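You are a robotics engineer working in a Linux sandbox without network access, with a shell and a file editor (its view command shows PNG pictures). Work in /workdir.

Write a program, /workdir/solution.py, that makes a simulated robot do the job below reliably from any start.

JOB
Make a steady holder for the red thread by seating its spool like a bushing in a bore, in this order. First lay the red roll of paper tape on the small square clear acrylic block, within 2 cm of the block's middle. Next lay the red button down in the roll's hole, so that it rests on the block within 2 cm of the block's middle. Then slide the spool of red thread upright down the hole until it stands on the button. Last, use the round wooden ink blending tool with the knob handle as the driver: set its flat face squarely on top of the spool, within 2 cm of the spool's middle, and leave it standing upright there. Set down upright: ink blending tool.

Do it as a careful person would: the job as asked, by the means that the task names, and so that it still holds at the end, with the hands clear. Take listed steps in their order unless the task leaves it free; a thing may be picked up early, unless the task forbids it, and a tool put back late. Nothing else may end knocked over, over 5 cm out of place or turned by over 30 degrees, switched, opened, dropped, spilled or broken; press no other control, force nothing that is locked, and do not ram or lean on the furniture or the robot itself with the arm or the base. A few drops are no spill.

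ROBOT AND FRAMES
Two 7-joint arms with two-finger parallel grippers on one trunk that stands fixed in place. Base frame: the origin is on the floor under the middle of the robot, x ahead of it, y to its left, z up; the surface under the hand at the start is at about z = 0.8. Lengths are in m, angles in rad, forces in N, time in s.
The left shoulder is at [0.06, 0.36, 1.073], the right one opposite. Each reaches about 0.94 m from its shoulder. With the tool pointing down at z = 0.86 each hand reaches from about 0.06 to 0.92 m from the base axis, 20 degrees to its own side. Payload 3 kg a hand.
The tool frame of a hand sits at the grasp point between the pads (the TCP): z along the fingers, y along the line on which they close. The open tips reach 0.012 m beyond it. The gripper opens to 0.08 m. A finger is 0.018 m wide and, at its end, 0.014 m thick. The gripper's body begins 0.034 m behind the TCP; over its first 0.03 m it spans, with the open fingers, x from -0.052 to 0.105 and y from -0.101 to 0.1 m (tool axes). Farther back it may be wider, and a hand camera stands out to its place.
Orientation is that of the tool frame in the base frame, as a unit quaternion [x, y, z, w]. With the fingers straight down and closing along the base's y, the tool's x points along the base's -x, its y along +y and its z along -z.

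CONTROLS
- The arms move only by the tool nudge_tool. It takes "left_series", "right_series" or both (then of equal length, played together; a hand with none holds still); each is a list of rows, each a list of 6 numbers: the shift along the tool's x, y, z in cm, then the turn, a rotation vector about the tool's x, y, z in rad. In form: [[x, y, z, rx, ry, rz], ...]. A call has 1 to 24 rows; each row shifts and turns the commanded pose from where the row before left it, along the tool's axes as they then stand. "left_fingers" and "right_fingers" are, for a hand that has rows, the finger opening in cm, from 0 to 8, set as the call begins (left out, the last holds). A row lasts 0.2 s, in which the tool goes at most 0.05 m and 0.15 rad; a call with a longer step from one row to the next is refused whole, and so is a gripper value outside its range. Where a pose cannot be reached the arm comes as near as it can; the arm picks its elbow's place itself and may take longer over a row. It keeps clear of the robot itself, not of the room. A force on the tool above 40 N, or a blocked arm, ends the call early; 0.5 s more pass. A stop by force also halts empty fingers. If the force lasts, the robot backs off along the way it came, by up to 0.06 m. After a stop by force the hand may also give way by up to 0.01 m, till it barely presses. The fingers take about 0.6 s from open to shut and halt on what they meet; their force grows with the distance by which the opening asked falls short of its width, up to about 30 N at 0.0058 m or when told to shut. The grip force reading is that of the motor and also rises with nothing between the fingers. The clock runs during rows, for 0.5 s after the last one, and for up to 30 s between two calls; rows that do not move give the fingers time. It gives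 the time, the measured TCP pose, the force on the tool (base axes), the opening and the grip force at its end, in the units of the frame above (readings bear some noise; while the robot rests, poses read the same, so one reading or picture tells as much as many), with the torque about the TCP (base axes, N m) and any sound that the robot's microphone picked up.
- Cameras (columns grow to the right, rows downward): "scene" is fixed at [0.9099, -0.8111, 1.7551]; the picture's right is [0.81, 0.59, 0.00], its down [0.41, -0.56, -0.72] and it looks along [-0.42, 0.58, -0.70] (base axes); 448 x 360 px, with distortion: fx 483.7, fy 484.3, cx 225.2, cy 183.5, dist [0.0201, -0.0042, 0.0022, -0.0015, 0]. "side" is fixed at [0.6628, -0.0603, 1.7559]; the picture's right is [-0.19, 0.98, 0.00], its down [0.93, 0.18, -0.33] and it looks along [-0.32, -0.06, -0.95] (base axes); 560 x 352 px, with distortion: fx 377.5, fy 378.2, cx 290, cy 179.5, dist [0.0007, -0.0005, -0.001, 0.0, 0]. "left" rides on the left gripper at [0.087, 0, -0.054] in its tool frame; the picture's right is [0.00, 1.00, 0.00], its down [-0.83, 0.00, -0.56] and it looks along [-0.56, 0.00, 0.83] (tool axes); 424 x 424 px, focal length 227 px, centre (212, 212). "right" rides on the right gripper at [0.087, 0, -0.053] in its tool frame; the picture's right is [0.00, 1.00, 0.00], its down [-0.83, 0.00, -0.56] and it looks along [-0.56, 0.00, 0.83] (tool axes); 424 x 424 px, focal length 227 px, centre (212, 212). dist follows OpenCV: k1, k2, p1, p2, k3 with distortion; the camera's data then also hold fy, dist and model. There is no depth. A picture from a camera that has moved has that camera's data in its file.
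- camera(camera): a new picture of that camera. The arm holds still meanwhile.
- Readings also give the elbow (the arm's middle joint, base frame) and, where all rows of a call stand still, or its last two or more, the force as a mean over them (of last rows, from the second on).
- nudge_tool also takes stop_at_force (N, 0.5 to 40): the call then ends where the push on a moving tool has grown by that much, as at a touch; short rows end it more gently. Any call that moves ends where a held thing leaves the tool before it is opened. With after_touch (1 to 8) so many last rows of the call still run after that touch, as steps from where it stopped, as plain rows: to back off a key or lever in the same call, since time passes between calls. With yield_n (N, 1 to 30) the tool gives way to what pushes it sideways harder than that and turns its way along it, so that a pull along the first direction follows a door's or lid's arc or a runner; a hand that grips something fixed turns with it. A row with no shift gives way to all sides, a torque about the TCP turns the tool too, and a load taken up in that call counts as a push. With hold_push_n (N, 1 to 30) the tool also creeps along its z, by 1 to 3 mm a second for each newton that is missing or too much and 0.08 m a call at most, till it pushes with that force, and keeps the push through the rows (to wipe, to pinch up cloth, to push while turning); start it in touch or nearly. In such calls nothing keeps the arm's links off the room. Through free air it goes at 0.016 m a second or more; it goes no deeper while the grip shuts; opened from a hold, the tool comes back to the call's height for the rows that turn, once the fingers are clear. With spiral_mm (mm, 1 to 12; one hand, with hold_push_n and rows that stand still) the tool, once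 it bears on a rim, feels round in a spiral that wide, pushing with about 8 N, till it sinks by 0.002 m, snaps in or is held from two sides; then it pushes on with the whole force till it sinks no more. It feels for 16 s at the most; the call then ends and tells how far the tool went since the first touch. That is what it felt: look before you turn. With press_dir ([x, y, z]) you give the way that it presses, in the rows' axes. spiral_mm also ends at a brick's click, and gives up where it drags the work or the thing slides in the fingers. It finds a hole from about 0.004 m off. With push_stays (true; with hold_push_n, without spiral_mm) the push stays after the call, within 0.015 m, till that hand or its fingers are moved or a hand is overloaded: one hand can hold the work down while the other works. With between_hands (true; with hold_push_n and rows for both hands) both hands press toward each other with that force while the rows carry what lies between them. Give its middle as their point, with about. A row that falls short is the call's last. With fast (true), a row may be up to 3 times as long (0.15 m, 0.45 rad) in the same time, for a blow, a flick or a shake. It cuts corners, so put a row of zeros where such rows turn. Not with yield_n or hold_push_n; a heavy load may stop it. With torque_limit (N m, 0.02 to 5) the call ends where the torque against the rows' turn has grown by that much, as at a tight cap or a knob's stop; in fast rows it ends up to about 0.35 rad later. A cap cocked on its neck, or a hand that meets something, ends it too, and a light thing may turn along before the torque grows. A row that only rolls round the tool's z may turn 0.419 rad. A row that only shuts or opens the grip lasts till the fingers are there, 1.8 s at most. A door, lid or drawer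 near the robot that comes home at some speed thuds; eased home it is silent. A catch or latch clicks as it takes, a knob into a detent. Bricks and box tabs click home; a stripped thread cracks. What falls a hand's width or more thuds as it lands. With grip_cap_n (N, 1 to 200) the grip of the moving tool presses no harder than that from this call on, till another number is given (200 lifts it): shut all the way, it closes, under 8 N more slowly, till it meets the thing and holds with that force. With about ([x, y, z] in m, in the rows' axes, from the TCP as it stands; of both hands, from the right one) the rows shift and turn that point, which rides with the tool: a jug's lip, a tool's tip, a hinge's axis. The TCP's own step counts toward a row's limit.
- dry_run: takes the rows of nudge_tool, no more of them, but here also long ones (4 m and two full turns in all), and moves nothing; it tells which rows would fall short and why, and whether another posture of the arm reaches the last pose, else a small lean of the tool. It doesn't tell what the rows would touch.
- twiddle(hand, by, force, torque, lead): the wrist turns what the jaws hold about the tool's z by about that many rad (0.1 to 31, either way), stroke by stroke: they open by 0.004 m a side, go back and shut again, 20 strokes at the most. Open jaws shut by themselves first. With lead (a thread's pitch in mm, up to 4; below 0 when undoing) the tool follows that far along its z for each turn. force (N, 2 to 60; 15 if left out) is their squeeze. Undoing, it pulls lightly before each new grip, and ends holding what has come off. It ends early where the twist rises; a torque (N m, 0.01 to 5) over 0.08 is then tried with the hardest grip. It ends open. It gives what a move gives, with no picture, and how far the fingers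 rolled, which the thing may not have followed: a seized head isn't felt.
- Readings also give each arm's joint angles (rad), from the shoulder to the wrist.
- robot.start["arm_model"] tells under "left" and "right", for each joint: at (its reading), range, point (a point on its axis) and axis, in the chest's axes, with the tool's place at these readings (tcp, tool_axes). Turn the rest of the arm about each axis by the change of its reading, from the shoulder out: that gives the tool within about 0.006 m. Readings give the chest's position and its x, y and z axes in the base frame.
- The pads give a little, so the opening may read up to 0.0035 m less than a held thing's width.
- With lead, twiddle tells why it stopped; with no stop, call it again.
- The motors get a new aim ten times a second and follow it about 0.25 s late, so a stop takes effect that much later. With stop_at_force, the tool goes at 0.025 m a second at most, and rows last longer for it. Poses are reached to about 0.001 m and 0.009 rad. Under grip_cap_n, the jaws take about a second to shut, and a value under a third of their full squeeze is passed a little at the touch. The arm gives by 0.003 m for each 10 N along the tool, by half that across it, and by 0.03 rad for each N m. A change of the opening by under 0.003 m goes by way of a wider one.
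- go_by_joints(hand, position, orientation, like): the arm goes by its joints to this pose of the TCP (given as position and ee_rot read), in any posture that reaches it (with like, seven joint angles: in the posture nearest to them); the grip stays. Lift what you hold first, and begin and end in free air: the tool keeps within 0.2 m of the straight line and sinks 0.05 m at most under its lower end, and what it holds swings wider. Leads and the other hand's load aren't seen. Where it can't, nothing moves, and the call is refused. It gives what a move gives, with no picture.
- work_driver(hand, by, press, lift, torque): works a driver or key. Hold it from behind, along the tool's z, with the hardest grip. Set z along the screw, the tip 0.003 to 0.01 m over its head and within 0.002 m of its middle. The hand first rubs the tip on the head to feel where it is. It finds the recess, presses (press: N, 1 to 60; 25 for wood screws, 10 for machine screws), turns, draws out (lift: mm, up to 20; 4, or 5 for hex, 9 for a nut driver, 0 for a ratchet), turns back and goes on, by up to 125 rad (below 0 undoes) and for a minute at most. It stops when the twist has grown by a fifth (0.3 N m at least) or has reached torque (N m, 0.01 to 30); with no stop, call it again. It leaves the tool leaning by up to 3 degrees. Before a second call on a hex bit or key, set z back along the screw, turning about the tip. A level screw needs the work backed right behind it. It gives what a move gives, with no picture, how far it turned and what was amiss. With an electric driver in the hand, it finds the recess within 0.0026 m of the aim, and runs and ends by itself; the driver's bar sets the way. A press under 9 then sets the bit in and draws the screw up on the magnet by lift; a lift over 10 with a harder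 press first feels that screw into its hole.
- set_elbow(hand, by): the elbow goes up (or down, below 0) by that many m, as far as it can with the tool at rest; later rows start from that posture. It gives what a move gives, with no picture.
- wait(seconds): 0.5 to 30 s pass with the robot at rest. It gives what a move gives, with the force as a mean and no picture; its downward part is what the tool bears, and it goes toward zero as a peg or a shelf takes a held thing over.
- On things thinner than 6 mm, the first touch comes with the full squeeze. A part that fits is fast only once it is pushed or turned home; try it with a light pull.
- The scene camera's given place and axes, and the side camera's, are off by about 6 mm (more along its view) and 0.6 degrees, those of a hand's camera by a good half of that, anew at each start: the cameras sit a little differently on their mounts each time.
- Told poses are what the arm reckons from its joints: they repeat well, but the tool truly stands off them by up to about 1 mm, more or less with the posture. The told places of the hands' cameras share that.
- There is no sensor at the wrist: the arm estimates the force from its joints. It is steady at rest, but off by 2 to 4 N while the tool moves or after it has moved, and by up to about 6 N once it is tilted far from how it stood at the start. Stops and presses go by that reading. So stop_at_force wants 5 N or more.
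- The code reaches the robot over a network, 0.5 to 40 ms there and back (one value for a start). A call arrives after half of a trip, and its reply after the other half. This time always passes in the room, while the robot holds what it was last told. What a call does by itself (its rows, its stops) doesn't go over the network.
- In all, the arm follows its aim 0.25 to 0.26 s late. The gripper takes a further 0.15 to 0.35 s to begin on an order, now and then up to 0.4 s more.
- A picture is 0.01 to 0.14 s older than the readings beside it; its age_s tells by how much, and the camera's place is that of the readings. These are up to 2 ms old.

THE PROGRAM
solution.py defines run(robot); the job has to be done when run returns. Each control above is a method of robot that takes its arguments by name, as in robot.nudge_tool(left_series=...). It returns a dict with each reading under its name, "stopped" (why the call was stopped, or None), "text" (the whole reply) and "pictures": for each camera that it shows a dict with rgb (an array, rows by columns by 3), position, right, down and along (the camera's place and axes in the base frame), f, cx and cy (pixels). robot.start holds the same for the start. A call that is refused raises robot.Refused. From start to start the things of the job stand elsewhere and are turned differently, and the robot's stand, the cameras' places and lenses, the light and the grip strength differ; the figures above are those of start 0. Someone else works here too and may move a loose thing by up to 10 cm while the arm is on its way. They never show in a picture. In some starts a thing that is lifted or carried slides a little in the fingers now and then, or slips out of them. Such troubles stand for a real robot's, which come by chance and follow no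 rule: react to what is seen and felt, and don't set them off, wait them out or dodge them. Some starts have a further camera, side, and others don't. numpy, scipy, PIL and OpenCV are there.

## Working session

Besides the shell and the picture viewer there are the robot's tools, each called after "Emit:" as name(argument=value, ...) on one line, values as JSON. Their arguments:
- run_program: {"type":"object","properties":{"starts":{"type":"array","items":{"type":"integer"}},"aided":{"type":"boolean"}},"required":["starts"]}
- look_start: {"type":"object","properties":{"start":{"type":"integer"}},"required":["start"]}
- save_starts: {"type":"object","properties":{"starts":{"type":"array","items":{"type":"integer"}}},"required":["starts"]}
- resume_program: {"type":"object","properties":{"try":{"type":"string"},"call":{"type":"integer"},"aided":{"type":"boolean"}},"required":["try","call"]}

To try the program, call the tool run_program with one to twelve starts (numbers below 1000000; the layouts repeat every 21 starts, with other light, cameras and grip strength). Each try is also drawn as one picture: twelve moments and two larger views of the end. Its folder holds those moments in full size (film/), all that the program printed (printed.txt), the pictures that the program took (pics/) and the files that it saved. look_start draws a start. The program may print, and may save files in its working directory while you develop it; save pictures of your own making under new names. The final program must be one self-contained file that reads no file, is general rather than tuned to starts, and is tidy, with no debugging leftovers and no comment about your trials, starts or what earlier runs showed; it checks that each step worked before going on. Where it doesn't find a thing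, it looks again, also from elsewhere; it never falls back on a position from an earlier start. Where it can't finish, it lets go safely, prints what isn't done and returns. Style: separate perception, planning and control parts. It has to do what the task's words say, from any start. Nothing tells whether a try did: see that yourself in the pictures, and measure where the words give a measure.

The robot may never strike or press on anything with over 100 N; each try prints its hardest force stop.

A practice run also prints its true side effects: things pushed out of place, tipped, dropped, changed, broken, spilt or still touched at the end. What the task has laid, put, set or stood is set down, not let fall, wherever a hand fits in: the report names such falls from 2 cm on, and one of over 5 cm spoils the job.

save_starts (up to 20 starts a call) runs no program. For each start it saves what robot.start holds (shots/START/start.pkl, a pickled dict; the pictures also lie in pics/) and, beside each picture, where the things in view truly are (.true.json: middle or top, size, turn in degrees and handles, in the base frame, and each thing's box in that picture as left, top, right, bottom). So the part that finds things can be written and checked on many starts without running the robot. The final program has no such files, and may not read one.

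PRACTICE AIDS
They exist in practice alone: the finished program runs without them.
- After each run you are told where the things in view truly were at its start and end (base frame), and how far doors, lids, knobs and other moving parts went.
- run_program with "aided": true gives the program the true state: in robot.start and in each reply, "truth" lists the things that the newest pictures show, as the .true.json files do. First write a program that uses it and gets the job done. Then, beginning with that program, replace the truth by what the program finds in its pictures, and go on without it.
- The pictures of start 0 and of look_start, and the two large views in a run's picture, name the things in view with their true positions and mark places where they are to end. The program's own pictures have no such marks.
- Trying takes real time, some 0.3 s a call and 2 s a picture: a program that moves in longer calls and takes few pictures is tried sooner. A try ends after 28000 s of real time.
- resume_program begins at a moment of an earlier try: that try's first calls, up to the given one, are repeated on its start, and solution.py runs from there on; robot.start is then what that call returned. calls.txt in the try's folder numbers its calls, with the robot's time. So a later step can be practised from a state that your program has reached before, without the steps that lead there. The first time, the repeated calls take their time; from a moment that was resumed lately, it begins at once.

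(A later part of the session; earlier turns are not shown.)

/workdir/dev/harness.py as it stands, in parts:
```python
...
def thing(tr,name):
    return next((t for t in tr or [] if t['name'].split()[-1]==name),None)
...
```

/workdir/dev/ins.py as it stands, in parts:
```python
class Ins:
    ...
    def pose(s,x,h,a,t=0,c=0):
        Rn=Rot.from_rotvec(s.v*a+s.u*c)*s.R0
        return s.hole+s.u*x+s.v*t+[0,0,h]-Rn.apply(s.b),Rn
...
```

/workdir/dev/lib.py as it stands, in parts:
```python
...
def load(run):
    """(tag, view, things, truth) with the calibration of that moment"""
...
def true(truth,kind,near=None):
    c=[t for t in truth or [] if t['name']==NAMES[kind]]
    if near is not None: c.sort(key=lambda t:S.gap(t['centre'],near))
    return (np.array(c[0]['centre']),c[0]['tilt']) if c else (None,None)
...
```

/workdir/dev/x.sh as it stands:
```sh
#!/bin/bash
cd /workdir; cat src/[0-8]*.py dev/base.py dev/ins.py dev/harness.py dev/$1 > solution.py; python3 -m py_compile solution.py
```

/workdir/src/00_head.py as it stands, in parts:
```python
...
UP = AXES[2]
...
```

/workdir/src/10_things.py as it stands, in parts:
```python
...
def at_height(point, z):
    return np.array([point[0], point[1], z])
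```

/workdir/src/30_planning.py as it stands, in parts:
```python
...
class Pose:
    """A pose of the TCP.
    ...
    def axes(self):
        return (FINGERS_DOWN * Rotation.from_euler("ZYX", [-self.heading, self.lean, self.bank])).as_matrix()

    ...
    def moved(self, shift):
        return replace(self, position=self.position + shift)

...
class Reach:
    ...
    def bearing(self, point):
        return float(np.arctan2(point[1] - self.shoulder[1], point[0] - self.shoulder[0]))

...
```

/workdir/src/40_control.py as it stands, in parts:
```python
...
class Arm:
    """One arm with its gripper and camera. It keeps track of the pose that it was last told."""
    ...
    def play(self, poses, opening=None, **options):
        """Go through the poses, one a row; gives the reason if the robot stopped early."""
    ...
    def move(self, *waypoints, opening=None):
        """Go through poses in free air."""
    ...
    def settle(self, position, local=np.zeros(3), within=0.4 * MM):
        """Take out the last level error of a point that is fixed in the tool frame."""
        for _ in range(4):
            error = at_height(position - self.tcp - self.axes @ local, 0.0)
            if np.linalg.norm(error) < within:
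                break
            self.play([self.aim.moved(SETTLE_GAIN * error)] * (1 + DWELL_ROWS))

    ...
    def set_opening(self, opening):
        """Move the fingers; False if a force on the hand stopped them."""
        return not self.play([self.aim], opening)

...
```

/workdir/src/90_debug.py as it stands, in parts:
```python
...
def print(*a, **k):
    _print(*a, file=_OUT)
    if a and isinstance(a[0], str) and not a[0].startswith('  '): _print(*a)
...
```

```bash
cd /workdir; cat > dev/e80.py <<'EOF'
def run(robot):
    r=thing(robot.start['truth'],'roll'); c=np.array(r['centre']); side='left' if c[1]>0 else 'right'
    arm=Arm(robot,side); h=arm.reach.bearing(c); pose=Pose(at_height(c,0.8+0.018),h)
    arm.move(pose.moved(0.1*UP),opening=0.056); arm.move(pose.moved(0.03*UP)); arm.settle(pose.position); arm.play([arm.aim.moved(-x*UP) for x in (0.01,0.02,0.03,0.03,0.03)])
    for k in range(11):
        p=replace(arm.aim,heading=h+np.radians(4.5*k)); arm.play([p]*3,0.048); y0=thing(arm.readings['truth'],'roll')
        arm.set_opening(0.0); w=arm.opening; arm.play([p]*2)
        y1=thing(arm.readings['truth'],'roll'); y=arm.axes[:,1]; ca=np.degrees(np.arctan2(y[1],y[0]))
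        print(k,'closing',round(ca,1),'yaw',y0 and y0['yaw'],y1 and y1['yaw'],'rel',y1 and round((ca-y1['yaw']+18)%36-18,1),'w',w,arm.opening,arm.readings[side+'_finger_force'])
        arm.set_opening(0.048)
    arm.move(arm.aim.moved(0.1*UP))
EOF
dev/x.sh e80.py; sed -n 200,330p src/30_planning.py; cat src/90_debug.py
```

```text
        for radius, height, _ in body.shape.outline:
            centre = body.point(MM * height)
            beside = np.hypot(*(points - centre)[:, :2].T) - MM * radius
            above = points[:, 2] - centre[2] - MM * radius * spread
            least = min(least, np.maximum(beside, above).min())
    return float(least)


def lowest_pass(pose, load, obstacles):
    """The pose at the least height at which the hand and its load are clear of everything."""
    points = hand_points(pose, load.shape.grip_width, load)
    rise = TABLE_Z + CARRY_GAP - points[:, 2].min()
    while clearance(points + rise * UP, obstacles) < PASSING_GAP:
        rise += 3 * MM
    return pose.moved(rise * UP)


def carry_route(reach, start, goal, load, obstacles):
    """Waypoints that keep a load low and lift it over what is in the way."""
    poses = [lowest_pass(pose, load, obstacles) for pose in [start, *reach.path(start, goal, 14 * MM)]]
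    heights = [pose.position[2] for pose in poses]
    floor = min(start.position[2], goal.position[2])
    route = [pose.at_least(max(floor, *heights[max(0, index - 1):index + 2])) for index, pose in enumerate(poses)]
    return route + [goal]


def clutter_under(pose, opening, clutter):
    """The area in cm2 of unknown things at or just beside the places of the fingertips."""
    local = (clutter - pose.position) @ Pose(pose.position, pose.heading).axes
    under = (np.abs(local[:, 0]) < 13 * MM) & (np.abs(local[:, 1]) < opening / 2 + 19 * MM)
    return 0.04 * under.sum()


def best_grip(reach, body, lean, obstacles, clutter=None, near=None):
    """(cost, pose) of the best heading in which to hold a standing thing, or (inf, None)."""
    opening = body.shape.grip_width + FINGER_ROOM
    best = (np.inf, None)
    for heading in reach.headings(body.foot):
        pose = grip_pose(body, heading, lean)
        margin = min(reach.margin(pose), reach.margin(pose.moved(0.08 * UP)))
        room = clearance(hand_points(pose, opening), obstacles) if margin > 0 else -1
        if room > 1 * MM:
            cost = (0.2 * abs(heading - (reach.bearing(body.foot) if near is None else near)) + reach.doubt(pose)
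                    + max(0, 15 * MM - room) / (3 * MM) + max(0, 30 * MM - margin) / (30 * MM))
            if clutter is not None and body.shape.grip_height < 30 * MM:
                cost += 3 * np.sqrt(clutter_under(pose, opening, clutter))
            best = min(best, (cost, pose), key=lambda option: option[0])
    return best


@dataclass(frozen=True)
class Transfer:
    """Which arm takes a thing in which pose, and in which pose it sets it down."""
    side: str
    pick: Pose
    place: Pose
    foot: np.ndarray  # where the thing is then to stand


def plan_transfer(reaches, body, foot, obstacles, favourite=None, clutter=None):
    """The easiest way to bring a standing thing's foot to a new place, or None."""
    plans = []
    for side, reach in reaches.items():
        for lean in LEANS:
            pick_lean = 0.0 if body.shape is BUTTON and lean < 0.5 else lean  # a button falls flat by itself
            pick_cost, pick = best_grip(reach, body, pick_lean, obstacles, clutter)
            place_cost, place = best_grip(reach, Body(body.shape, foot), lean, obstacles,
                                          near=reach.heading(foot, np.pi / 2))
            if pick and place:
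                cost = pick_cost + place_cost + 6 * lean + 0.3 * (side != favourite)
                plans.append((cost, Transfer(side, pick, place, foot)))
    return min(plans, key=lambda plan: plan[0], default=(0, None))[1]


def relay_spots(reaches, shape, foot, spots, obstacles):
    """The spots from which a thing can be brought on to foot."""
    return (spot for spot in spots if plan_transfer(reaches, Body(shape, spot), foot, obstacles))


def side_grips(reach, body, obstacles):
    """Reachable grips on a lying thing that have its top toward the camera, the most useful first."""
    ends = [body] if body.shape.droop else [body, body.turned(np.pi * UP)]
    for lean, lying, turns in product((-0.26, -0.1, 0.05), ends, (0, -1, 1)):
        heading = np.arctan2(-lying.axis[1], -lying.axis[0]) + 2 * np.pi * turns
        lowest = body.ground + tip_depth(lean) + 1.2 * MM
        pose = Pose(lying.point(body.shape.grip_height), heading, lean).at_least(lowest)
        room = clearance(hand_points(pose, body.shape.grip_width + FINGER_ROOM), obstacles)
        if min(reach.margin(pose), reach.margin(pose.moved(0.08 * UP))) > 0 and room > 1 * MM:
            yield pose, lying


def plan_righting(reaches, body, spots, obstacles):
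    """A transfer that tips a lying thing up onto one of the spots, and the body as it is taken."""
    lean = max(lean for lean in np.arange(0.8, 1.26, 0.05)
               if hand_points(Pose(body.shape.grip_height * UP, 0.0, lean), 0.0)[:, 2].min() > 10 * MM)
    plans = []
    for side, reach in reaches.items():
        for (pick, lying), spot, turn in product(list(side_grips(reach, body, obstacles))[:1], spots, (2.8, 2.4, 2.0)):
            place = Pose(spot + body.shape.grip_height * UP, reach.heading(spot, turn), lean)
            room = clearance(hand_points(place, body.shape.grip_width + FINGER_ROOM), obstacles)
            if min(reach.margin(place), reach.margin(place.moved(0.08 * UP))) > 0 and room > 10 * MM:
                plans.append((pick.lean, Transfer(side, pick, place, spot), lying))
    return min(plans, key=lambda plan: plan[0], default=(0, None, None))[1:]


def free_spots(home, taken):
    """Places on the table clear of the taken points: a thing's home, then places between the arms."""
    spots = [np.array([x, y, TABLE_Z]) for x in (0.42, 0.48, 0.36) for y in (0.0, 0.08, -0.08, 0.16, -0.16)]
    return [spot for spot in [home, *spots] if spot is not None
            and all(gap(spot, point) > (40 * MM if spot is home else 70 * MM) for point in taken)]


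def survey_stations(side, round_):
    """Poses from which one hand's camera sees its half of the table; each round differs."""
    sign = 1 if side == "left" else -1
    rounds = ([(x, 0.2, 1.08, 0.0) for x in (0.36, 0.52, 0.68)],
              [(0.40, 0.16, 1.03, -0.6), (0.42, 0.38, 1.03, 0.0), (0.62, 0.36, 1.03, 0.0), (0.66, 0.16, 1.03, -0.6)],
              [(0.36, 0.24, 1.14, 0.5), (0.55, 0.17, 1.14, -0.9), (0.72, 0.22, 1.14, 0.0)])
    return [Pose(np.array([x, sign * y, z]), sign * heading, 0.15) for x, y, z, heading in rounds[round_]]


def easy_pose(side):
    """High in front of the shoulder, where the arm has room to change its posture."""
    return Pose(np.array([0.5, 0.3 if side == "left" else -0.3, 1.1]), 0.0)


def parking_pose(side):
    sign = 1 if side == "left" else -1
    return Pose(np.array([0.33, sign * 0.62, 1.12]), sign * 0.6)


# ---- debug shim ----
import pickle, traceback, functools, time as _time
_LOG = []
_OUT = open('debug.txt', 'w', buffering=1); _print = print
def print(*a, **k):
    _print(*a, file=_OUT)
    if a and isinstance(a[0], str) and not a[0].startswith('  '): _print(*a)
_SHORT = {'red paper tape roll': 'roll', 'small acrylic block': 'block', 'thread spool': 'spool', 'ink blending tool': 'tool', 'button': 'btn'}
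_STACK = []
class _Spy:
    def __init__(s, robot):
        s._r = robot; s.start = robot.start; s.Refused = robot.Refused; s.last = robot.start; s.n = 0; s.seen = {}
    def _truth(s, r):
        for t in r.get('truth') or []:
            if t['name'] in _SHORT:
                k = _SHORT[t['name']]; c = np.array(t['centre'])
                if k == 'btn':
                    old = s.seen.setdefault('btns', [])
                    if not any(np.linalg.norm(c - o) < 0.0015 for o in old): old.append(c); print('      TRUE btn', c, t['tilt'])
                elif k not in s.seen or np.linalg.norm(s.seen[k][0] - c) > 0.0005 or s.seen[k][1] != t['tilt']:
                    s.seen[k] = (c, t['tilt']); print('      TRUE', k, c, t['tilt'])
    def nudge_tool(s, **kw):
        s.n += 1
        r = s.last = s._r.nudge_tool(**kw); side = 'left' if 'left_series' in kw else 'right'
        print(f"    {s.n} {'/'.join(_STACK[-2:])} {side[0]} rows {len(kw[side+'_series'])} t {r['time']} p {r[side+'_position']} F {r[side+'_contact_force']} w {r[side+'_width']}", (r['stopped'] or '')[:150], *[f'{k}={v}' for k, v in r.items() if 'sound' in k or 'heard' in k])
        return r
    def camera(s, camera):
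        s.n += 1
        r = s._r.camera(camera=camera)
        _LOG.append((f"{s.n} {'/'.join(_STACK[-3:-1])}", camera, r['pictures'][camera], {k: v for k, v in s.last.items() if k not in ('pictures', 'truth')}, r.get('truth'), _CTX()))
        print(f'    {s.n} pic {len(_LOG)-1}'); s._truth(r)
        if _BENCH and camera in _BENCH[0].arms:
            arm = _BENCH[0].arms[camera]
            for b in arm.carried:
                for t in r.get('truth') or []:
                    d = np.array(t['centre']) - b.middle
                    if t['name'] in _SHORT and np.linalg.norm(d) < 0.015: print('  HAND', b.shape.name, 'true-believed (tool mm)', (d @ arm.axes * 1000).round(1), 'tilt', t['tilt'])
        return r
    def __getattr__(s, k):
        f = getattr(s._r, k)
        def g(**kw):
            s.n += 1; r = f(**kw); print('   ', s.n, k, r.get('stopped'))
            if 'left_position' in r: s.last = r
            return r
        return g
def _fmt(v):
    if isinstance(v, Body): return f'{v.shape.name}{(v.foot*1000).round(1).tolist()}' + ('' if v.axis[2] > 0.99999 else f'ax{v.axis.round(3).tolist()}') + f's{v.score:.2f}'
    if isinstance(v, Block): return f'block{(v.middle*1000).round().tolist()}s{v.score:.2f}'
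    if isinstance(v, Pose): return f'pose{(v.position*1000).round(1).tolist()}h{v.heading:.2f}l{v.lean:.2f}'
    if isinstance(v, Transfer): return f'{v.side} {_fmt(v.pick)} {_fmt(v.place)}'
    if isinstance(v, Arm): return v.side
    if isinstance(v, View): return 'view'
    if isinstance(v, (list, tuple)): return '[' + ', '.join(_fmt(x) for x in v[:5]) + ']'
    if isinstance(v, np.ndarray): return str((v*1000).round(1).tolist()) if v.size < 7 else 'arr'
    return str(v)
def _wrap(f, name, show=True):
    @functools.wraps(f)
    def g(*a, **k):
        _STACK.append(name)
        try:
            r = f(*a, **k)
        except Trouble as t:
            print('  !!', name, t); raise
        finally:
            _STACK.pop()
        if show and 'rank_blocks' not in _STACK: print('  >', name, _fmt(r), (a[0].error * 1000).round(1) if isinstance(a[0], Camera) else '')
        return r
    return g
_BENCH = []
def _CTX():
    if not _BENCH: return None
    b = _BENCH[0]
    pack = lambda x: (x.shape.name, x.foot, x.axis, x.score)
    return dict(told={s: (a.camera.told_place, a.camera.told_axes) for s, a in b.arms.items()}, error={s: a.camera.error.copy() for s, a in b.arms.items()}, cal={s: a.camera.calibrated for s, a in b.arms.items()},
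                things=[pack(x) for x in b.things.values()], carried={s: [pack(x) for x in a.carried] for s, a in b.arms.items()})
_init = Bench.__init__
def _binit(s, r): _init(s, r); _BENCH[:] = [s]
Bench.__init__ = _binit
for _n in ('rank', 'rank_blocks', 'triangulate', 'recognise', 'button_in_hole', 'plan_transfer', 'search_blocks', 'fit_load', 'fit_landed', 'plan_righting', 'fit_stack', 'plan_relay'):
    if _n in globals(): globals()[_n] = _wrap(globals()[_n], _n)
for _c, _quiet in ((Job, ('views_of', 'placed')), (Bench, ('others', 'safe_height', 'explained', 'note', 'follow_lead', 'go', 'use', 'look_from', 'spots_for', 'plan', 'arm_to_see', 'views_round', 'look_past_load'))):
    for _n, _f in list(vars(_c).items()):
        if callable(_f) and not _n.startswith('_') and _n not in _quiet: setattr(_c, _n, _wrap(_f, _n))
for _n in ('settle', 'lower', 'set_opening', 'look'): setattr(Arm, _n, _wrap(getattr(Arm, _n), _n, False))
Camera.calibrate = _wrap(Camera.calibrate, 'camcal')
_run = run
def run(robot):
    t0 = _time.process_time()
    _work = Job.work
    def work(s):
        try: _work(s)
        except Exception: print(traceback.format_exc()); raise
    Job.work = work
    try:
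        _run(_Spy(robot))
    except Exception:
        traceback.print_exc(); print(traceback.format_exc())
    print('cpu', round(_time.process_time() - t0))
    pickle.dump(_LOG, open('log.pkl', 'wb'))
```

Emit:
run_program(starts=[131,132], aided=true)

```text
start 131: the program ran to its end; ended at 61 s after 48 calls; force stops 0; side effects: none; picture: runs/060_start131/film.png
truly, at the start (base frame, m): red paper tape roll middle [0.449, -0.205, 0.807], turned 91.0 degrees; small acrylic block middle [0.612, -0.058, 0.809], turned -75.0 degrees; button middle [0.493, -0.133, 0.802], turned 178.0 degrees; thread spool middle [0.467, 0.376, 0.821], turned -129.0 degrees; ink blending tool middle [0.441, -0.08, 0.832], turned 130.0 degrees; large acrylic block middle [0.555, 0.225, 0.806], turned -82.0 degrees; white background card middle [0.57, 0.35, 0.8], turned -94.0 degrees; button middle [0.455, -0.25, 0.802], turned -90.0 degrees; cream note card middle [0.655, 0.225, 0.8], turned -87.0 degrees; medium silver snowflake middle [0.627, -0.048, 0.804], turned -88.0 degrees; white card panel middle [0.668, -0.055, 0.804], turned -129.0 degrees; large silver snowflake middle [0.684, -0.084, 0.804], turned -33.0 degrees; grid paper pad middle [0.674, -0.061, 0.802], turned -90.0 degrees; noel stamp middle [0.735, 0.32, 0.813], turned -100.0 degrees; small silver snowflake middle [0.669, -0.017, 0.804], turned -67.0 degrees; blue ink pad lid middle [0.755, 0.225, 0.812], turned -95.0 degrees
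truly, at the end (base frame, m): red paper tape roll middle [0.45, -0.205, 0.807], turned 91.0 degrees; small acrylic block middle [0.612, -0.058, 0.809], turned -75.0 degrees; button middle [0.493, -0.133, 0.802], turned 178.0 degrees; thread spool middle [0.467, 0.376, 0.821], turned -129.0 degrees; ink blending tool middle [0.441, -0.08, 0.832], turned 130.0 degrees; button middle [0.455, -0.25, 0.802], turned -90.0 degrees; teal sparkle pen middle [0.527, -0.415, 0.806], turned 92.0 degrees; silver sparkle pen middle [0.564, -0.418, 0.806], turned 95.0 degrees; medium silver snowflake middle [0.627, -0.048, 0.804], turned -88.0 degrees; fine-tip glue bottle middle [0.455, -0.45, 0.812], turned -90.0 degrees; gold sparkle pen middle [0.601, -0.422, 0.806], turned 98.0 degrees; wax picker middle [0.635, -0.397, 0.804], turned -3.0 degrees; large silver snowflake middle [0.684, -0.084, 0.804], turned -33.0 degrees; white card panel middle [0.668, -0.055, 0.804], turned -129.0 degrees; grid paper pad middle [0.674, -0.061, 0.802], turned -90.0 degrees; small silver snowflake middle [0.669, -0.017, 0.804], turned -67.0 degrees
0 closing 111.6 yaw 91.0 91.0 rel -15.4 w 0.0396 0.0396 36.2
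1 closing 116.0 yaw 91.0 92.0 rel -12.0 w 0.0403 0.0403 37.2
2 closing 120.5 yaw 92.0 92.0 rel -7.5 w 0.0408 0.0408 36.7
3 closing 125.2 yaw 92.0 92.0 rel -2.8 w 0.041 0.041 37.0
4 closing 129.5 yaw 92.0 92.0 rel 1.5 w 0.041 0.041 37.4
5 closing 134.3 yaw 92.0 91.0 rel 7.3 w 0.0408 0.0408 37.6
6 closing 138.7 yaw 91.0 91.0 rel 11.7 w 0.0403 0.0403 36.4
7 closing 143.2 yaw 91.0 91.0 rel 16.2 w 0.0394 0.0394 37.1
8 closing 147.8 yaw 91.0 91.0 rel -15.2 w 0.0396 0.0396 36.5
9 closing 152.3 yaw 91.0 91.0 rel -10.7 w 0.0403 0.0403 36.5
10 closing 156.7 yaw 91.0 91.0 rel -6.3 w 0.0408 0.0408 37.0

start 132: the program ran to its end; ended at 65 s after 50 calls; force stops 0; side effects: none; picture: runs/060_start132/film.png
truly, at the start (base frame, m): red paper tape roll middle [0.317, -0.061, 0.807], turned 175.0 degrees; small acrylic block middle [0.612, -0.058, 0.809], turned -75.0 degrees; button middle [0.274, -0.264, 0.802], turned 49.0 degrees; thread spool middle [0.362, 0.291, 0.821], turned -41.0 degrees; ink blending tool middle [0.389, 0.189, 0.832], turned 159.0 degrees; large silver snowflake middle [0.684, -0.084, 0.804], turned -33.0 degrees; aqua snowflake middle [0.781, -0.228, 0.817], turned -77.0 degrees; grid paper pad middle [0.674, -0.061, 0.802], turned -90.0 degrees; white card panel middle [0.668, -0.055, 0.804], turned -129.0 degrees; practice card middle [0.806, -0.193, 0.816], turned -100.0 degrees; scratched cutting plate middle [0.8, -0.208, 0.814], turned -96.0 degrees; yellow plastic shim middle [0.808, -0.209, 0.812], turned -93.0 degrees; medium silver snowflake middle [0.627, -0.048, 0.804], turned -88.0 degrees; frosted base plate middle [0.802, -0.212, 0.807], turned -97.0 degrees; large acrylic block middle [0.555, 0.225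, 0.806], turned -82.0 degrees; white background card middle [0.57, 0.35, 0.8], turned -94.0 degrees
truly, at the end (base frame, m): red paper tape roll middle [0.317, -0.061, 0.807], turned 176.0 degrees; small acrylic block middle [0.612, -0.058, 0.809], turned -75.0 degrees; button middle [0.274, -0.264, 0.802], turned 49.0 degrees; thread spool middle [0.362, 0.291, 0.821], turned -41.0 degrees; ink blending tool middle [0.389, 0.189, 0.832], turned 159.0 degrees; button middle [0.455, -0.25, 0.802], turned -90.0 degrees; large acrylic block middle [0.555, 0.225, 0.806], turned -82.0 degrees; white background card middle [0.57, 0.35, 0.8], turned -94.0 degrees; medium silver snowflake middle [0.627, -0.048, 0.804], turned -88.0 degrees; cream note card middle [0.655, 0.225, 0.8], turned -87.0 degrees; art brush middle [0.515, 0.57, 0.805], turned -88.0 degrees; white card panel middle [0.668, -0.055, 0.804], turned -129.0 degrees; small silver snowflake middle [0.669, -0.017, 0.804], turned -67.0 degrees; grid paper pad middle [0.674, -0.061, 0.802], turned -90.0 degrees; noel stamp middle [0.735, 0.32, 0.813], turned -100.0 degrees; large silver snowflake middle [0.684, -0.084, 0.804], turned -33.0 degrees
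0 closing 139.3 yaw 175.0 175.0 rel 0.3 w 0.0411 0.0411 36.4
1 closing 143.7 yaw 175.0 175.0 rel 4.7 w 0.0408 0.0408 36.0
2 closing 148.2 yaw 175.0 175.0 rel 9.2 w 0.0405 0.0405 35.8
3 closing 152.8 yaw 175.0 175.0 rel 13.8 w 0.0398 0.0398 35.5
4 closing 157.2 yaw 175.0 175.0 rel -17.8 w 0.0394 0.0394 35.5
5 closing 161.8 yaw 175.0 176.0 rel -14.2 w 0.0398 0.0398 36.5
6 closing 166.4 yaw 176.0 176.0 rel -9.6 w 0.0405 0.0405 36.2
7 closing 170.7 yaw 176.0 176.0 rel -5.3 w 0.0408 0.0408 35.7
8 closing 175.2 yaw 176.0 176.0 rel -0.8 w 0.0411 0.0411 35.8
9 closing 179.7 yaw 176.0 176.0 rel 3.7 w 0.0408 0.0408 35.6
10 closing -175.9 yaw 176.0 176.0 rel 8.1 w 0.0405 0.0405 36.5
```

```bash
cd /workdir; cat src/00_head.py; sed -n 80,150p src/10_things.py; sed -n 95,400p src/20_perception.py
```

```text
"""Build a thread holder: tape roll on the acrylic block, button in its hole, spool, blending tool.

Parts: the things (known shapes), perception (pictures to places), planning (places to hand poses),
control (hand poses to robot calls) and the job (the steps, their checks and their retries).
Lengths are in m, angles in rad and forces in N, all in the base frame unless said otherwise.
"""
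from contextlib import suppress
from dataclasses import dataclass, field, replace
from functools import cached_property
from itertools import chain, product

import cv2
import numpy as np
from scipy.optimize import least_squares
from scipy.spatial.transform import Rotation

MM = 0.001
AXES = np.eye(3)
UP = AXES[2]
TABLE_Z = 0.8
WORK_AREA = ((0.15, 1.0), (-0.6, 0.6))  # x and y limits within which things are looked for


class Trouble(Exception):
    """A step cannot be finished."""


class OutOfReach(Trouble):
    """An arm has come only near to the pose to which it was to go."""

    def __init__(self, side, pose):
        super().__init__(f"the {side} arm cannot reach {pose.position.round(3)}")
        self.side, self.pose = side, pose


class Slipped(Trouble):
    """A load has left the fingers; body is where it would have been had it stayed."""

    def __init__(self, body):
        super().__init__(f"the {body.shape.name} slipped out of the fingers")
        self.body = body


class Misplaced(Trouble):
    """A thing is not where its step was to leave it."""

    def __init__(self, shape, complaint):
        super().__init__(f"the {shape.name} {complaint}")
        self.shape = shape
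        """Points on a circle round the axis."""
        return self.point(height) + radius * CIRCLE @ self.across

    @property
    def across(self):
        """Two unit vectors square to the axis."""
        return np.linalg.svd(self.axis[None])[2][1:]

    @property
    def middle(self):
        return self.point(self.shape.height / 2)

    @property
    def top(self):
        return self.point(self.shape.height)

    @property
    def tilt(self):
        """The rotation vector that takes the vertical to its axis."""
        sideways = np.cross(UP, self.axis)
        size = np.linalg.norm(sideways)
        return sideways * np.arctan2(size, self.axis[2]) / max(size, 1e-9)

    @property
    def slant(self):
        return float(np.linalg.norm(self.tilt))

    @property
    def lying(self):
        return self.slant > 0.8

    @property
    def ground(self):
        """The height of its lowest point."""
        spread = np.hypot(*self.axis[:2])
        return min(self.point(MM * height)[2] - MM * radius * spread for radius, height, _ in self.shape.outline)

    def moved(self, shift):
        return replace(self, foot=self.foot + shift)

    def turned(self, turn):
        """Turned round its middle by a rotation vector."""
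        axis = Rotation.from_rotvec(turn).apply(self.axis)
        return replace(self, foot=self.middle - axis * self.shape.height / 2, axis=axis)


def resting(shape, lying):
    """The ways in which a shape may rest on the table, with its middle over the origin."""
    if not lying:
        return [Body(shape, TABLE_Z * UP)]
    if not shape.tall:
        return []
    body = Body(shape, np.zeros(3), np.array([np.cos(shape.droop), 0.0, -np.sin(shape.droop)]))
    body = body.moved(at_height(-body.middle, TABLE_Z - body.ground))
    return [body.turned(angle * UP) for angle in np.radians(np.arange(0, 360 if shape.droop else 180, 30))]


def gap(a, b):
    """Level distance between two points."""
    return float(np.hypot(a[0] - b[0], a[1] - b[1]))


def level(angle):
    """The level unit vector of a compass angle."""
    return np.array([np.cos(angle), np.sin(angle), 0.0])


def at_height(point, z):
    return np.array([point[0], point[1], z])
            parts.append([(x, side * y, z) for x in (-10 * MM - pad, 10 * MM + pad) for y, z in corners])
        for part in parts:
            pixels = self.project(self.tcp + np.array(part) @ self.tool_axes.T)
            cv2.fillConvexPoly(mask, cv2.convexHull(np.round(pixels).astype(np.int32)), 0)
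        return mask

    @cached_property
    def colours(self):
        """Per pixel green / red, blue / red and weighted log brightness, balanced on the table."""
        red, green, blue = cv2.split(cv2.GaussianBlur(self.rgb.astype(np.float32), (0, 0), 0.6) + 4)
        hue = np.dstack([green / red, blue / red]).clip(0, 1.3)
        wooden = (hue[..., 0] > 0.68) & (hue[..., 1] < np.minimum(0.85, hue[..., 0] - 0.07)) & (self.free > 0)
        if wooden.mean() > 0.1:
            hue *= np.array(TABLE[:2]) / np.median(hue[wooden], axis=0)
        return np.dstack([hue, BRIGHTNESS_WEIGHT * np.log(red / np.median(red))]).astype(np.float32)

    def from_above(self, layer, points):
        """A picture layer looked up at a grid of points; beyond the picture it is zero."""
        pixels = self.project(points).astype(np.float32)
        return cv2.remap(layer, pixels[..., 0], pixels[..., 1], cv2.INTER_LINEAR)


def level_grid(centre, half_side, step, turn=0.0):
    """Points of a level square round centre; rows advance along the compass angle turn."""
    offsets = step * np.arange(-round(half_side / step), round(half_side / step) + 1)
    return centre + offsets[:, None, None] * level(turn) + offsets[None, :, None] * level(turn + np.pi / 2)


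def colour_code(colour):
    return np.array([colour[0], colour[1], BRIGHTNESS_WEIGHT * np.log(colour[2])], np.float32)


def visible_bands(view, body):
    """A body's bands as (pixel points, colour), in the order in which they cover each other."""
    ring = body.ring(1.0, 0.0) - body.foot
    outline = body.shape.outline
    rings = view.project(np.array([body.point(MM * h) + MM * r * ring for r, h, _ in outline]))
    eye_height = (view.eye - body.foot) @ body.axis / MM
    bands = []
    for index, ((r0, h0, _), (r1, h1, colour)) in enumerate(zip(outline, outline[1:])):
        if h0 != h1 or (r0 > r1) == (eye_height > h0):
            bands.append((abs((h0 + h1) / 2 - eye_height), max(r0, r1), index, colour))
    return [(rings[index:index + 2].reshape(-1, 2), colour) for _, _, index, colour in sorted(bands, reverse=True)]


def paint(bands, corner, size):
    """For each colour, the share of each pixel that it covers in a window of the picture."""
    palette = sorted({colour for _, colour in bands})
    canvas = np.zeros((size[1] * OVERSAMPLING, size[0] * OVERSAMPLING), np.uint8)
    for points, colour in bands:
        fine = np.round(((points - corner + 0.5) * OVERSAMPLING - 0.5) * 16).astype(np.int32)
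        cv2.fillConvexPoly(canvas, cv2.convexHull(fine), palette.index(colour) + 1, shift=4)
    shares = [cv2.resize((canvas == index + 1).astype(np.float32), tuple(size), interpolation=cv2.INTER_AREA)
              for index in range(len(palette))]
    return palette, np.dstack(shares)


def window(layer, corner, size):
    """A part of a picture layer; beyond the picture it is zero."""
    shift = np.array([[1, 0, -corner[0]], [0, 1, -corner[1]]], np.float32)
    return cv2.warpAffine(layer, shift, tuple(size), flags=cv2.INTER_NEAREST)


class Template:
    """How a stack of bodies, the lowest first, and a narrow border round it should look in a view.

    Pixels that the hand or other bodies take up are left out.
    """

    def __init__(self, view, stack, others=()):
        self.view = view
        points = np.vstack([points for body in stack for points, _ in visible_bands(view, body)])
        points = points.clip(-100, np.array(view.free.shape[::-1]) + 100)
        border = int(np.clip(5 * MM * view.camera.focal / np.linalg.norm(stack[-1].middle - view.eye), 4, 7))
        self.corner = np.floor(points.min(axis=0)).astype(int) - border
        self.size = np.ceil(points.max(axis=0)).astype(int) + border + 1 - self.corner
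        palette, shares = self.draw(stack)
        self.colours = np.array([colour_code(colour) for colour in palette + [TABLE]])
        self.cover = shares.sum(axis=2)
        self.mask = cv2.distanceTransform((self.cover < 0.5).astype(np.uint8), cv2.DIST_L2, 3) <= border
        self.seen = self.mask & (window(view.free, self.corner, self.size) > 0)
        solid = shares[..., [colour != HOLLOW for colour in palette]].sum(axis=2)
        for other in [*others, *view.carried]:
            if all(other.shape is not body.shape for body in stack):
                cover = paint(visible_bands(view, other), self.corner, self.size)[1].sum(axis=2)
                taken = cv2.dilate(cover, SQUARE_5) > 0.1
                if other.middle[2] < stack[0].middle[2]:
                    taken &= cv2.erode(solid, SQUARE_5) < 0.9
                self.seen &= ~taken

    def draw(self, stack):
        bands = [band for body in stack for band in visible_bands(self.view, body)]
        palette, shares = paint(bands, self.corner, self.size)
        self.shares = cv2.GaussianBlur(np.dstack([shares, 1 - shares.sum(axis=2)]), (0, 0), 1.0)
        return palette, shares

    def samples(self):
        return self.shares[self.seen], window(self.view.colours, self.corner, self.size)[self.seen]

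    def adopt_colours(self):
        """Take each part's colour from the picture, so that only the outline is compared."""
        shares, found = self.samples()
        pull = 3 * np.eye(len(self.colours))
        self.colours = np.linalg.solve(shares.T @ shares + pull, shares.T @ found + pull @ self.colours)

    def misfit(self, stack):
        """What is left of the picture when the best colouring of a slightly moved stack is taken from it."""
        self.draw(stack)
        shares, found = self.samples()
        colours = np.linalg.solve(shares.T @ shares + 0.1 * np.eye(shares.shape[1]), shares.T @ found)
        return ((shares @ colours - found) * MISFIT_WEIGHTS).ravel()

    def best_shift(self, reach, mask):
        """The shift in px, up to reach, at which the template is most like the picture, and that likeness."""
        scene = window(self.view.colours, self.corner - reach, self.size + 2 * reach)
        scene[window(self.view.free, self.corner - reach, self.size + 2 * reach) == 0] = self.colours[-1]
        likeness = cv2.matchTemplate(scene, (self.shares @ self.colours).astype(np.float32),
                                     cv2.TM_CCOEFF_NORMED, mask=mask.astype(np.uint8))
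        likeness = np.nan_to_num(likeness, posinf=0, neginf=0)
        row, column = np.unravel_index(likeness.argmax(), likeness.shape)
        shift = np.array([column, row], float) - reach
        if 0 < min(row, column) and max(row, column) < 2 * reach:
            for axis, (before, peak, after) in enumerate((likeness[row, column - 1:column + 2],
                                                          likeness[row - 1:row + 2, column])):
                shift[axis] += 0.5 * (after - before) / max(2 * peak - before - after, 1e-6)
        return shift, likeness[row, column]

    def score(self):
        """Likeness of the picture to the thing's own colours, marked down if it is too faint."""
        shares, found = self.samples()
        around = shares[:, -1] > 0.9
        if around.sum() < 10 or self.cover[self.seen].sum() < 0.4 * self.cover.sum():
            return 0.0
        expected = shares @ np.vstack([self.colours[:-1], np.median(found[around], axis=0)])
        expected, found = expected - expected.mean(axis=0), found - found.mean(axis=0)
        shared = np.sum(expected * found)
        strength = shared / np.sum(expected ** 2)
        likeness = shared / np.sqrt(np.sum(expected ** 2) * np.sum(found ** 2) + 1e-9)
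        return float(likeness * np.clip(strength / 0.45, 0, 1))


def shifted(view, body, shift):
    """The body slid at its height so that its picture moves by shift px."""
    middle = view.cast(view.project(body.middle) + shift, body.middle[2])
    return body if middle is None else body.moved(middle - body.middle)


def fit(view, guess, reach=8, others=(), base=()):
    """The guess slid at its height to where it fits the view best, with its score; its base slides along."""
    def template_of(body):
        return Template(view, [part.moved(body.foot - guess.foot) for part in base] + [body], others)

    body = guess
    for round_ in range(4):
        template = template_of(body)
        if template.seen.sum() < 30:
            return replace(body, score=0.0)
        if round_:
            template.adopt_colours()
        body = shifted(view, body, template.best_shift(2 if round_ else reach, template.seen)[0])
    return replace(body, score=template_of(body).score())


def align(view, body, others=()):
    """A lying body turned and slid to where it fits the view best."""
    for step in (0.2, 0.1, 0.05) if body.lying else ():
        fits = [fit(view, body.turned(angle * UP), 3, others) for angle in (-step, 0, step)]
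        body = max(fits, key=lambda found: found.score)
    return body


def in_work_area(point):
    return all(low < value < high for value, (low, high) in zip(point, WORK_AREA))


def search(view, shape, lying=False):
    """Wherever in a view the shape seems to stand or lie on the table, the best match first."""
    rows, columns = view.free.shape
    warmest = min(colour[1] for _, _, colour in shape.outline[1:])
    warm = (view.colours[..., 1] < 0.3 * warmest + 0.7 * TABLE[1]) & (view.free > 0)
    promising = cv2.dilate(warm.astype(np.uint8), np.ones((2 * SEARCH_TILE,) * 2))
    hits = []
    for row, column, stance in product(range(SEARCH_TILE // 2, rows, SEARCH_TILE),
                                       range(SEARCH_TILE // 2, columns, SEARCH_TILE), resting(shape, lying)):
        if not promising[row, column]:
            continue
        middle = view.cast(np.array([column, row]), stance.middle[2])
        if middle is None or not in_work_area(middle) or np.linalg.norm(middle - view.eye) > 0.65:
            continue
        guess = stance.moved(middle - stance.middle)
        template = Template(view, [guess])
        shift, likeness = template.best_shift(SEARCH_TILE // 2 + 1, template.mask)
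        if likeness > 0.45:
            hits.append(replace(shifted(view, guess, shift), score=likeness))
    hits.sort(key=lambda hit: -hit.score)
    return [align(view, body) for body in distinct(fit(view, hit, reach=3) for hit in hits[:40])[:6]]


def distinct(bodies):
    """The bodies by falling score, without repeats of one place."""
    kept = []
    for body in sorted(bodies, key=lambda body: -body.score):
        if all(gap(body.middle, other.middle) > 15 * MM for other in kept):
            kept.append(body)
    return kept


@dataclass(frozen=True)
class Block:
    """The clear block: the middle of its top face and how well it matched."""
    middle: np.ndarray
    score: float


def block_scores(view, points, step):
    """For each point of a level grid, how clearly a square of the block's size dims the ground there."""
    light = np.log(view.from_above(view.rgb.astype(np.float32).mean(axis=2), points) + 4)
    light = cv2.morphologyEx(light, cv2.MORPH_CLOSE, np.ones((round(7 * MM / step),) * 2))
    layers = np.dstack([light, view.from_above(view.colours, points)[..., :2],
                        view.from_above(view.free.astype(np.float32), points)])
    inner, outer, third = (round(length / step) for length in
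                           (BLOCK_SIDE / 2 - 3 * MM, BLOCK_SIDE / 2 + 6 * MM, BLOCK_SIDE / 3))
    sides = []
    for axis in (0, 1):
        strips = cv2.blur(layers, (third | 1, 3) if axis == 0 else (3, third | 1))
        for side in (-1, 1):
            inside, outside = (np.roll(strips, side * distance, axis) for distance in (inner, outer))
            dimming = outside[..., 0] - inside[..., 0]
            tint = np.abs(outside[..., 1:3] - inside[..., 1:3]).max(axis=2)
            clear = np.minimum((0.9 - dimming) / 0.3, (0.2 - tint) / 0.08)
            edge = np.minimum(np.tanh(dimming / 0.13), clear).clip(-0.5, 1)
            edge *= np.minimum(inside[..., 3], outside[..., 3]) > 0.99
            sides.append(sum(np.roll(edge, along, 1 - axis) for along in (-third, 0, third)) / 3)
    total = 0.7 * np.mean(sides, axis=0) + 0.3 * np.min(sides, axis=0)
    total[:outer], total[-outer:], total[:, :outer], total[:, -outer:] = 0, 0, 0, 0
    return cv2.GaussianBlur(total, (0, 0), 1.0)


def search_blocks(view, centre, half_side, step=1.5 * MM):
    """Wherever round centre the clear block seems to lie, the best match first."""
    found = []
    for turn in np.radians(np.arange(0, 90, 7.5)):
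        points = level_grid(at_height(centre, TABLE_Z + BLOCK_HEIGHT / 2), half_side + BLOCK_SIDE, step, turn)
        scores = block_scores(view, points, step)
        peaks = (scores >= cv2.dilate(scores, np.ones((15, 15)))) & (scores > 0.3)
        found += [Block(point, float(score)) for point, score in zip(points[peaks], scores[peaks])
                  if in_work_area(point) and gap(point, centre) <= half_side]
    return distinct(found)


def rank(views, shape, fallen=False):
    """Likely places of a thing, the best first, judged by all the views that show them.

    A thing that has fallen may also lie on its side, or on top of something else.
    """
    def judged(lead):
        scores = [fit(view, lead, reach=5).score for view in views
                  if view.shows(lead.middle) and np.linalg.norm(lead.middle - view.eye) < 0.55]
        scores = [score for score in scores if score > 0]
        return replace(lead, score=(sum(scores) + 0.5) / (len(scores) + 1))

    leads = []
    for view, lying in product(views, (False, True) if fallen else (False,)):
        for body in search(view, shape, lying):
            ray = view.eye - body.middle
            leads += [judged(body.moved(ray * rise / ray[2])) for rise in (PERCHES if fallen else (0.0,))
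                      if body.score > 0.5]
    return [lead for lead in distinct(leads) if lead.score > 0.5]


def rank_blocks(views):
    """Likely places of the clear block, the best first, judged by the best two views of each."""
    found = [search_blocks(view, view.cast(view.camera.centre, TABLE_Z), 0.35, 2 * MM) for view in views]
    leads = []
    for lead in distinct(sum(found, [])):
        scores = sorted(max([block.score for block in blocks if gap(block.middle, lead.middle) < 20 * MM], default=0.3)
                        for blocks in found)
        leads.append(replace(lead, score=float(np.mean(scores[-2:]))))
    return [lead for lead in distinct(leads) if lead.score > 0.45]


def triangulate(views, guess, others=()):
    """The body placed in all three directions from views of different sides; None if they disagree."""
    body = align(views[0], fit(views[0], guess, 14, others), others) if guess.lying else guess
    for first in (True, False):
        fits = [fit(view, body, 14 if first else 4, others) for view in views]
        rays = [found.middle - view.eye for view, found in zip(views, fits)]
        sideways = [AXES - np.outer(ray, ray) / (ray @ ray) for ray in rays]
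        middle = np.linalg.solve(sum(sideways), sum(flat @ view.eye for flat, view in zip(sideways, views)))
        score = float(np.mean([found.score for found in fits]))
        if np.linalg.norm(middle - body.middle) > 40 * MM or score < 0.3:
            return None
        body = replace(body.moved(middle - body.middle), score=score)
        if first and body.shape is not BUTTON:
            body = polish(views, [body], slides(0, AXES) + tilts(0, body.across), others)[0]
            body = body.turned(-body.tilt) if body.slant < UPRIGHT else body
    miss = max(np.linalg.norm(flat @ (middle - view.eye)) for flat, view in zip(sideways, views))
    return body if may_rest(body) and miss < 1.5 * MM and body.score >= body.shape.least_score else None


def may_rest(body):
    """Whether a thing could stay where it seems to be: neither in the air nor half fallen."""
    highest = TABLE_Z + PERCHES[-1] + (SPOOL.height if body.shape is TOOL else 0.0)
    return body.ground < highest + 5 * MM and not 0.6 < body.slant < 1.2
```

```bash
cd /workdir; sed -n 1,22p src/20_perception.py; sed -n 400,481p src/20_perception.py; grep -h "truly, at the start" -r runs/*/printed.txt 2>/dev/null | head -2 | cut -c1-200; python3 - <<'EOF'
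import glob,json
for s in sorted(glob.glob('shots/*'),key=lambda x:int(x.split('/')[1]))[:21]:
    out={}
    for f in glob.glob(s+'/**/*.true.json',recursive=True):
        j=json.load(open(f)); j=j if isinstance(j,list) else j.get('things',j)
        for t in j:
            if isinstance(t,dict) and t.get('name') in('small acrylic block','ink blending tool'): out[t['name'].split()[-1]]=(t.get('centre'),t.get('yaw'))
    print(s,out)
EOF
```

```text
# =====================================================================================
# Perception
# =====================================================================================

BRIGHTNESS_WEIGHT = 0.1  # shadows change the brightness, so it counts for less than the hue
MISFIT_WEIGHTS = np.array([1.0, 1.0, 2.0])
OVERSAMPLING = 4
SEARCH_TILE = 32         # px
UPRIGHT = 0.045          # the slant up to which a thing counts as upright
CONTACT_GAP = 0.35 * MM  # between the outlines of things that touch
SQUARE_5 = np.ones((5, 5), np.uint8)
PERCHES = (0.0, 7 * MM, 14 * MM, 29 * MM)  # heights over the table at which a fallen thing is tried


class Camera:
    """A hand camera and its mount, which is refined from sightings of things at rest."""

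    MOUNT_DOUBT = np.array([4 * MM] * 3 + [0.007] * 3)
    SIGHTING_DOUBT = 0.25  # px


def polish(views, stack, freedoms, others=()):
    """A stack of bodies moved by least squares to where its drawing matches the views best.

    Each freedom names a body by its index, and a shift and a turn of one small step.
    """
    def nudged(amounts):
        bodies = list(stack)
        for amount, (index, shift, turn) in zip(amounts, freedoms):
            bodies[index] = bodies[index].moved(amount * shift).turned(amount * turn)
        return bodies

    def misfit(amounts):
        return np.concatenate([template.misfit(nudged(amounts)) for template in templates])

    amounts = np.zeros(len(freedoms))
    for _ in range(12):
        templates = [Template(view, nudged(amounts), others) for view in views]
        slopes = np.column_stack([misfit(amounts + step) - misfit(amounts - step) for step in np.eye(len(amounts))]) / 2
        left = misfit(amounts)
        weights = (1 + (left / 0.1) ** 2) ** -0.5
        change = np.linalg.lstsq(slopes * weights[:, None], -left * weights, rcond=None)[0].clip(-5, 5)
        amounts += 1.4 * change
        if np.abs(change).max() < 0.1:
            break
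    return nudged(amounts)


def slides(index, directions):
    return [(index, 0.3 * MM * direction, np.zeros(3)) for direction in directions]


def tilts(index, axes):
    return [(index, np.zeros(3), 0.015 * axis) for axis in axes]


def swings(index, body):
    """Tilts of a held body round the place at which it is gripped."""
    lever = body.middle - body.point(body.shape.grip_height)
    return [(index, np.cross(turn, lever), turn) for _, _, turn in tilts(index, body.across)]


def clutter_round(view, body):
    """Points near a thing where something other than the bare table shows."""
    points = level_grid(at_height(body.middle, body.ground + 3 * MM), 70 * MM, 2 * MM)
    own = paint(visible_bands(view, body), np.zeros(2), view.free.shape[::-1])[1].sum(axis=2)
    seen = view.from_above(view.free * (cv2.dilate(own, np.ones((7, 7))) == 0), points) > 0
    hue = view.from_above(view.colours, points)[..., :2]
    return points[seen & (np.abs(hue - TABLE[:2]).max(axis=2) > 0.17)]


def recognise(view, guess, others):
    """The thing at the guessed place or, if it has been moved, near it; None if it does not show."""
    body = fit(view, guess, 14, others)
    if body.score >= guess.shape.least_score:
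        return body
    leads = [fit(view, lead, 3, others) for lead in search(view, guess.shape) if gap(lead.foot, guess.foot) < 0.16]
    return next((lead for lead in distinct(leads) if lead.score >= guess.shape.least_score), None)


def fit_landed(view, roll, others):
    """The roll and the held spool that has touched down on it, as one view shows them together.

    The touch tells how far the spool has slid down in the fingers, the picture how it has swung.
    """
    spool = view.carried[0]
    spool = spool.moved(UP * (roll.top[2] + CONTACT_GAP - spool.foot[2]))
    return polish([view], [roll, spool], slides(0, AXES[:2]) + slides(1, AXES[:2]) + swings(1, spool), others)


def fit_stack(views, support, body):
    """The exact place of a support, and the exact place and tilt of what stands on it."""
    return polish(views, [support, body], slides(0, AXES[:2]) + slides(1, AXES) + tilts(1, body.across))


def button_in_hole(view, roll):
    """Whether a view from straight above shows the button lying flat in the roll's hole."""
    points = level_grid(roll.point(BUTTON.height), 14 * MM, 0.5 * MM)
    offsets = points - roll.point(BUTTON.height)
    red = (view.from_above(view.colours, points)[..., 0] < 0.66) & (np.linalg.norm(offsets, axis=2) < 13 * MM)
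    share = red.sum() * (0.5 * MM) ** 2 / (np.pi * BUTTON.radius ** 2)
    return share > 0.7 and np.linalg.norm(offsets[red].mean(axis=0)) < 4 * MM
shots/0 {'block': ([0.662, -0.058, 0.809], -75.0), 'tool': ([0.366, 0.137, 0.832], 111.0)}
shots/1 {'block': ([0.712, -0.058, 0.809], -75.0), 'tool': ([0.43, 0.1, 0.832], 153.0)}
shots/2 {'block': ([0.712, -0.108, 0.809], -75.0), 'tool': ([0.464, 0.059, 0.832], -160.0)}
shots/3 {'block': ([0.712, -0.008, 0.809], -75.0), 'tool': ([0.462, 0.05, 0.832], -61.0)}
shots/4 {'block': ([0.712, -0.058, 0.809], -75.0), 'tool': ([0.479, 0.078, 0.832], -40.0)}
shots/5 {'block': ([0.612, -0.058, 0.809], -75.0), 'tool': ([0.441, -0.08, 0.832], 130.0)}
shots/6 {'block': ([0.612, -0.058, 0.809], -75.0), 'tool': ([0.389, 0.189, 0.832], 159.0)}
shots/7 {'block': ([0.862, 0.042, 0.809], -75.0), 'tool': ([0.536, 0.088, 0.832], -68.0)}
shots/8 {'block': ([0.612, -0.008, 0.809], -75.0), 'tool': ([0.381, -0.065, 0.832], 173.0)}
shots/9 {'block': ([0.612, -0.108, 0.809], -75.0), 'tool': ([0.316, 0.11, 0.832], -61.0)}
shots/10 {'block': ([0.612, -0.008, 0.809], -75.0), 'tool': ([0.42, 0.32, 0.832], 46.0)}
shots/11 {'block': ([0.662, -0.008, 0.809], -75.0), 'tool': ([0.499, 0.271, 0.832], -133.0)}
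shots/12 {'block': ([0.612, -0.058, 0.809], -75.0), 'tool': ([0.474, 0.296, 0.832], 38.0)}
shots/13 {'block': ([0.712, -0.058, 0.809], -75.0), 'tool': ([0.449, 0.15, 0.832], 43.0)}
shots/14 {'block': ([0.612, -0.008, 0.809], -75.0), 'tool': ([0.383, 0.068, 0.832], -7.0)}
shots/15 {'block': ([0.612, -0.058, 0.809], -75.0), 'tool': ([0.381, -0.029, 0.832], 6.0)}
shots/16 {'block': ([0.712, -0.008, 0.809], -75.0), 'tool': ([0.483, 0.14, 0.832], -137.0)}
shots/17 {'block': ([0.612, -0.058, 0.809], -75.0), 'tool': ([0.426, 0.223, 0.832], 118.0)}
shots/18 {'block': ([0.662, -0.058, 0.809], -75.0), 'tool': ([0.371, -0.136, 0.832], 11.0)}
shots/19 {'block': ([0.662, -0.058, 0.809], -75.0), 'tool': ([0.333, -0.061, 0.832], 94.0)}
shots/20 {'block': ([0.662, -0.058, 0.809], -75.0), 'tool': ([0.375, 0.042, 0.832], 149.0)}
```

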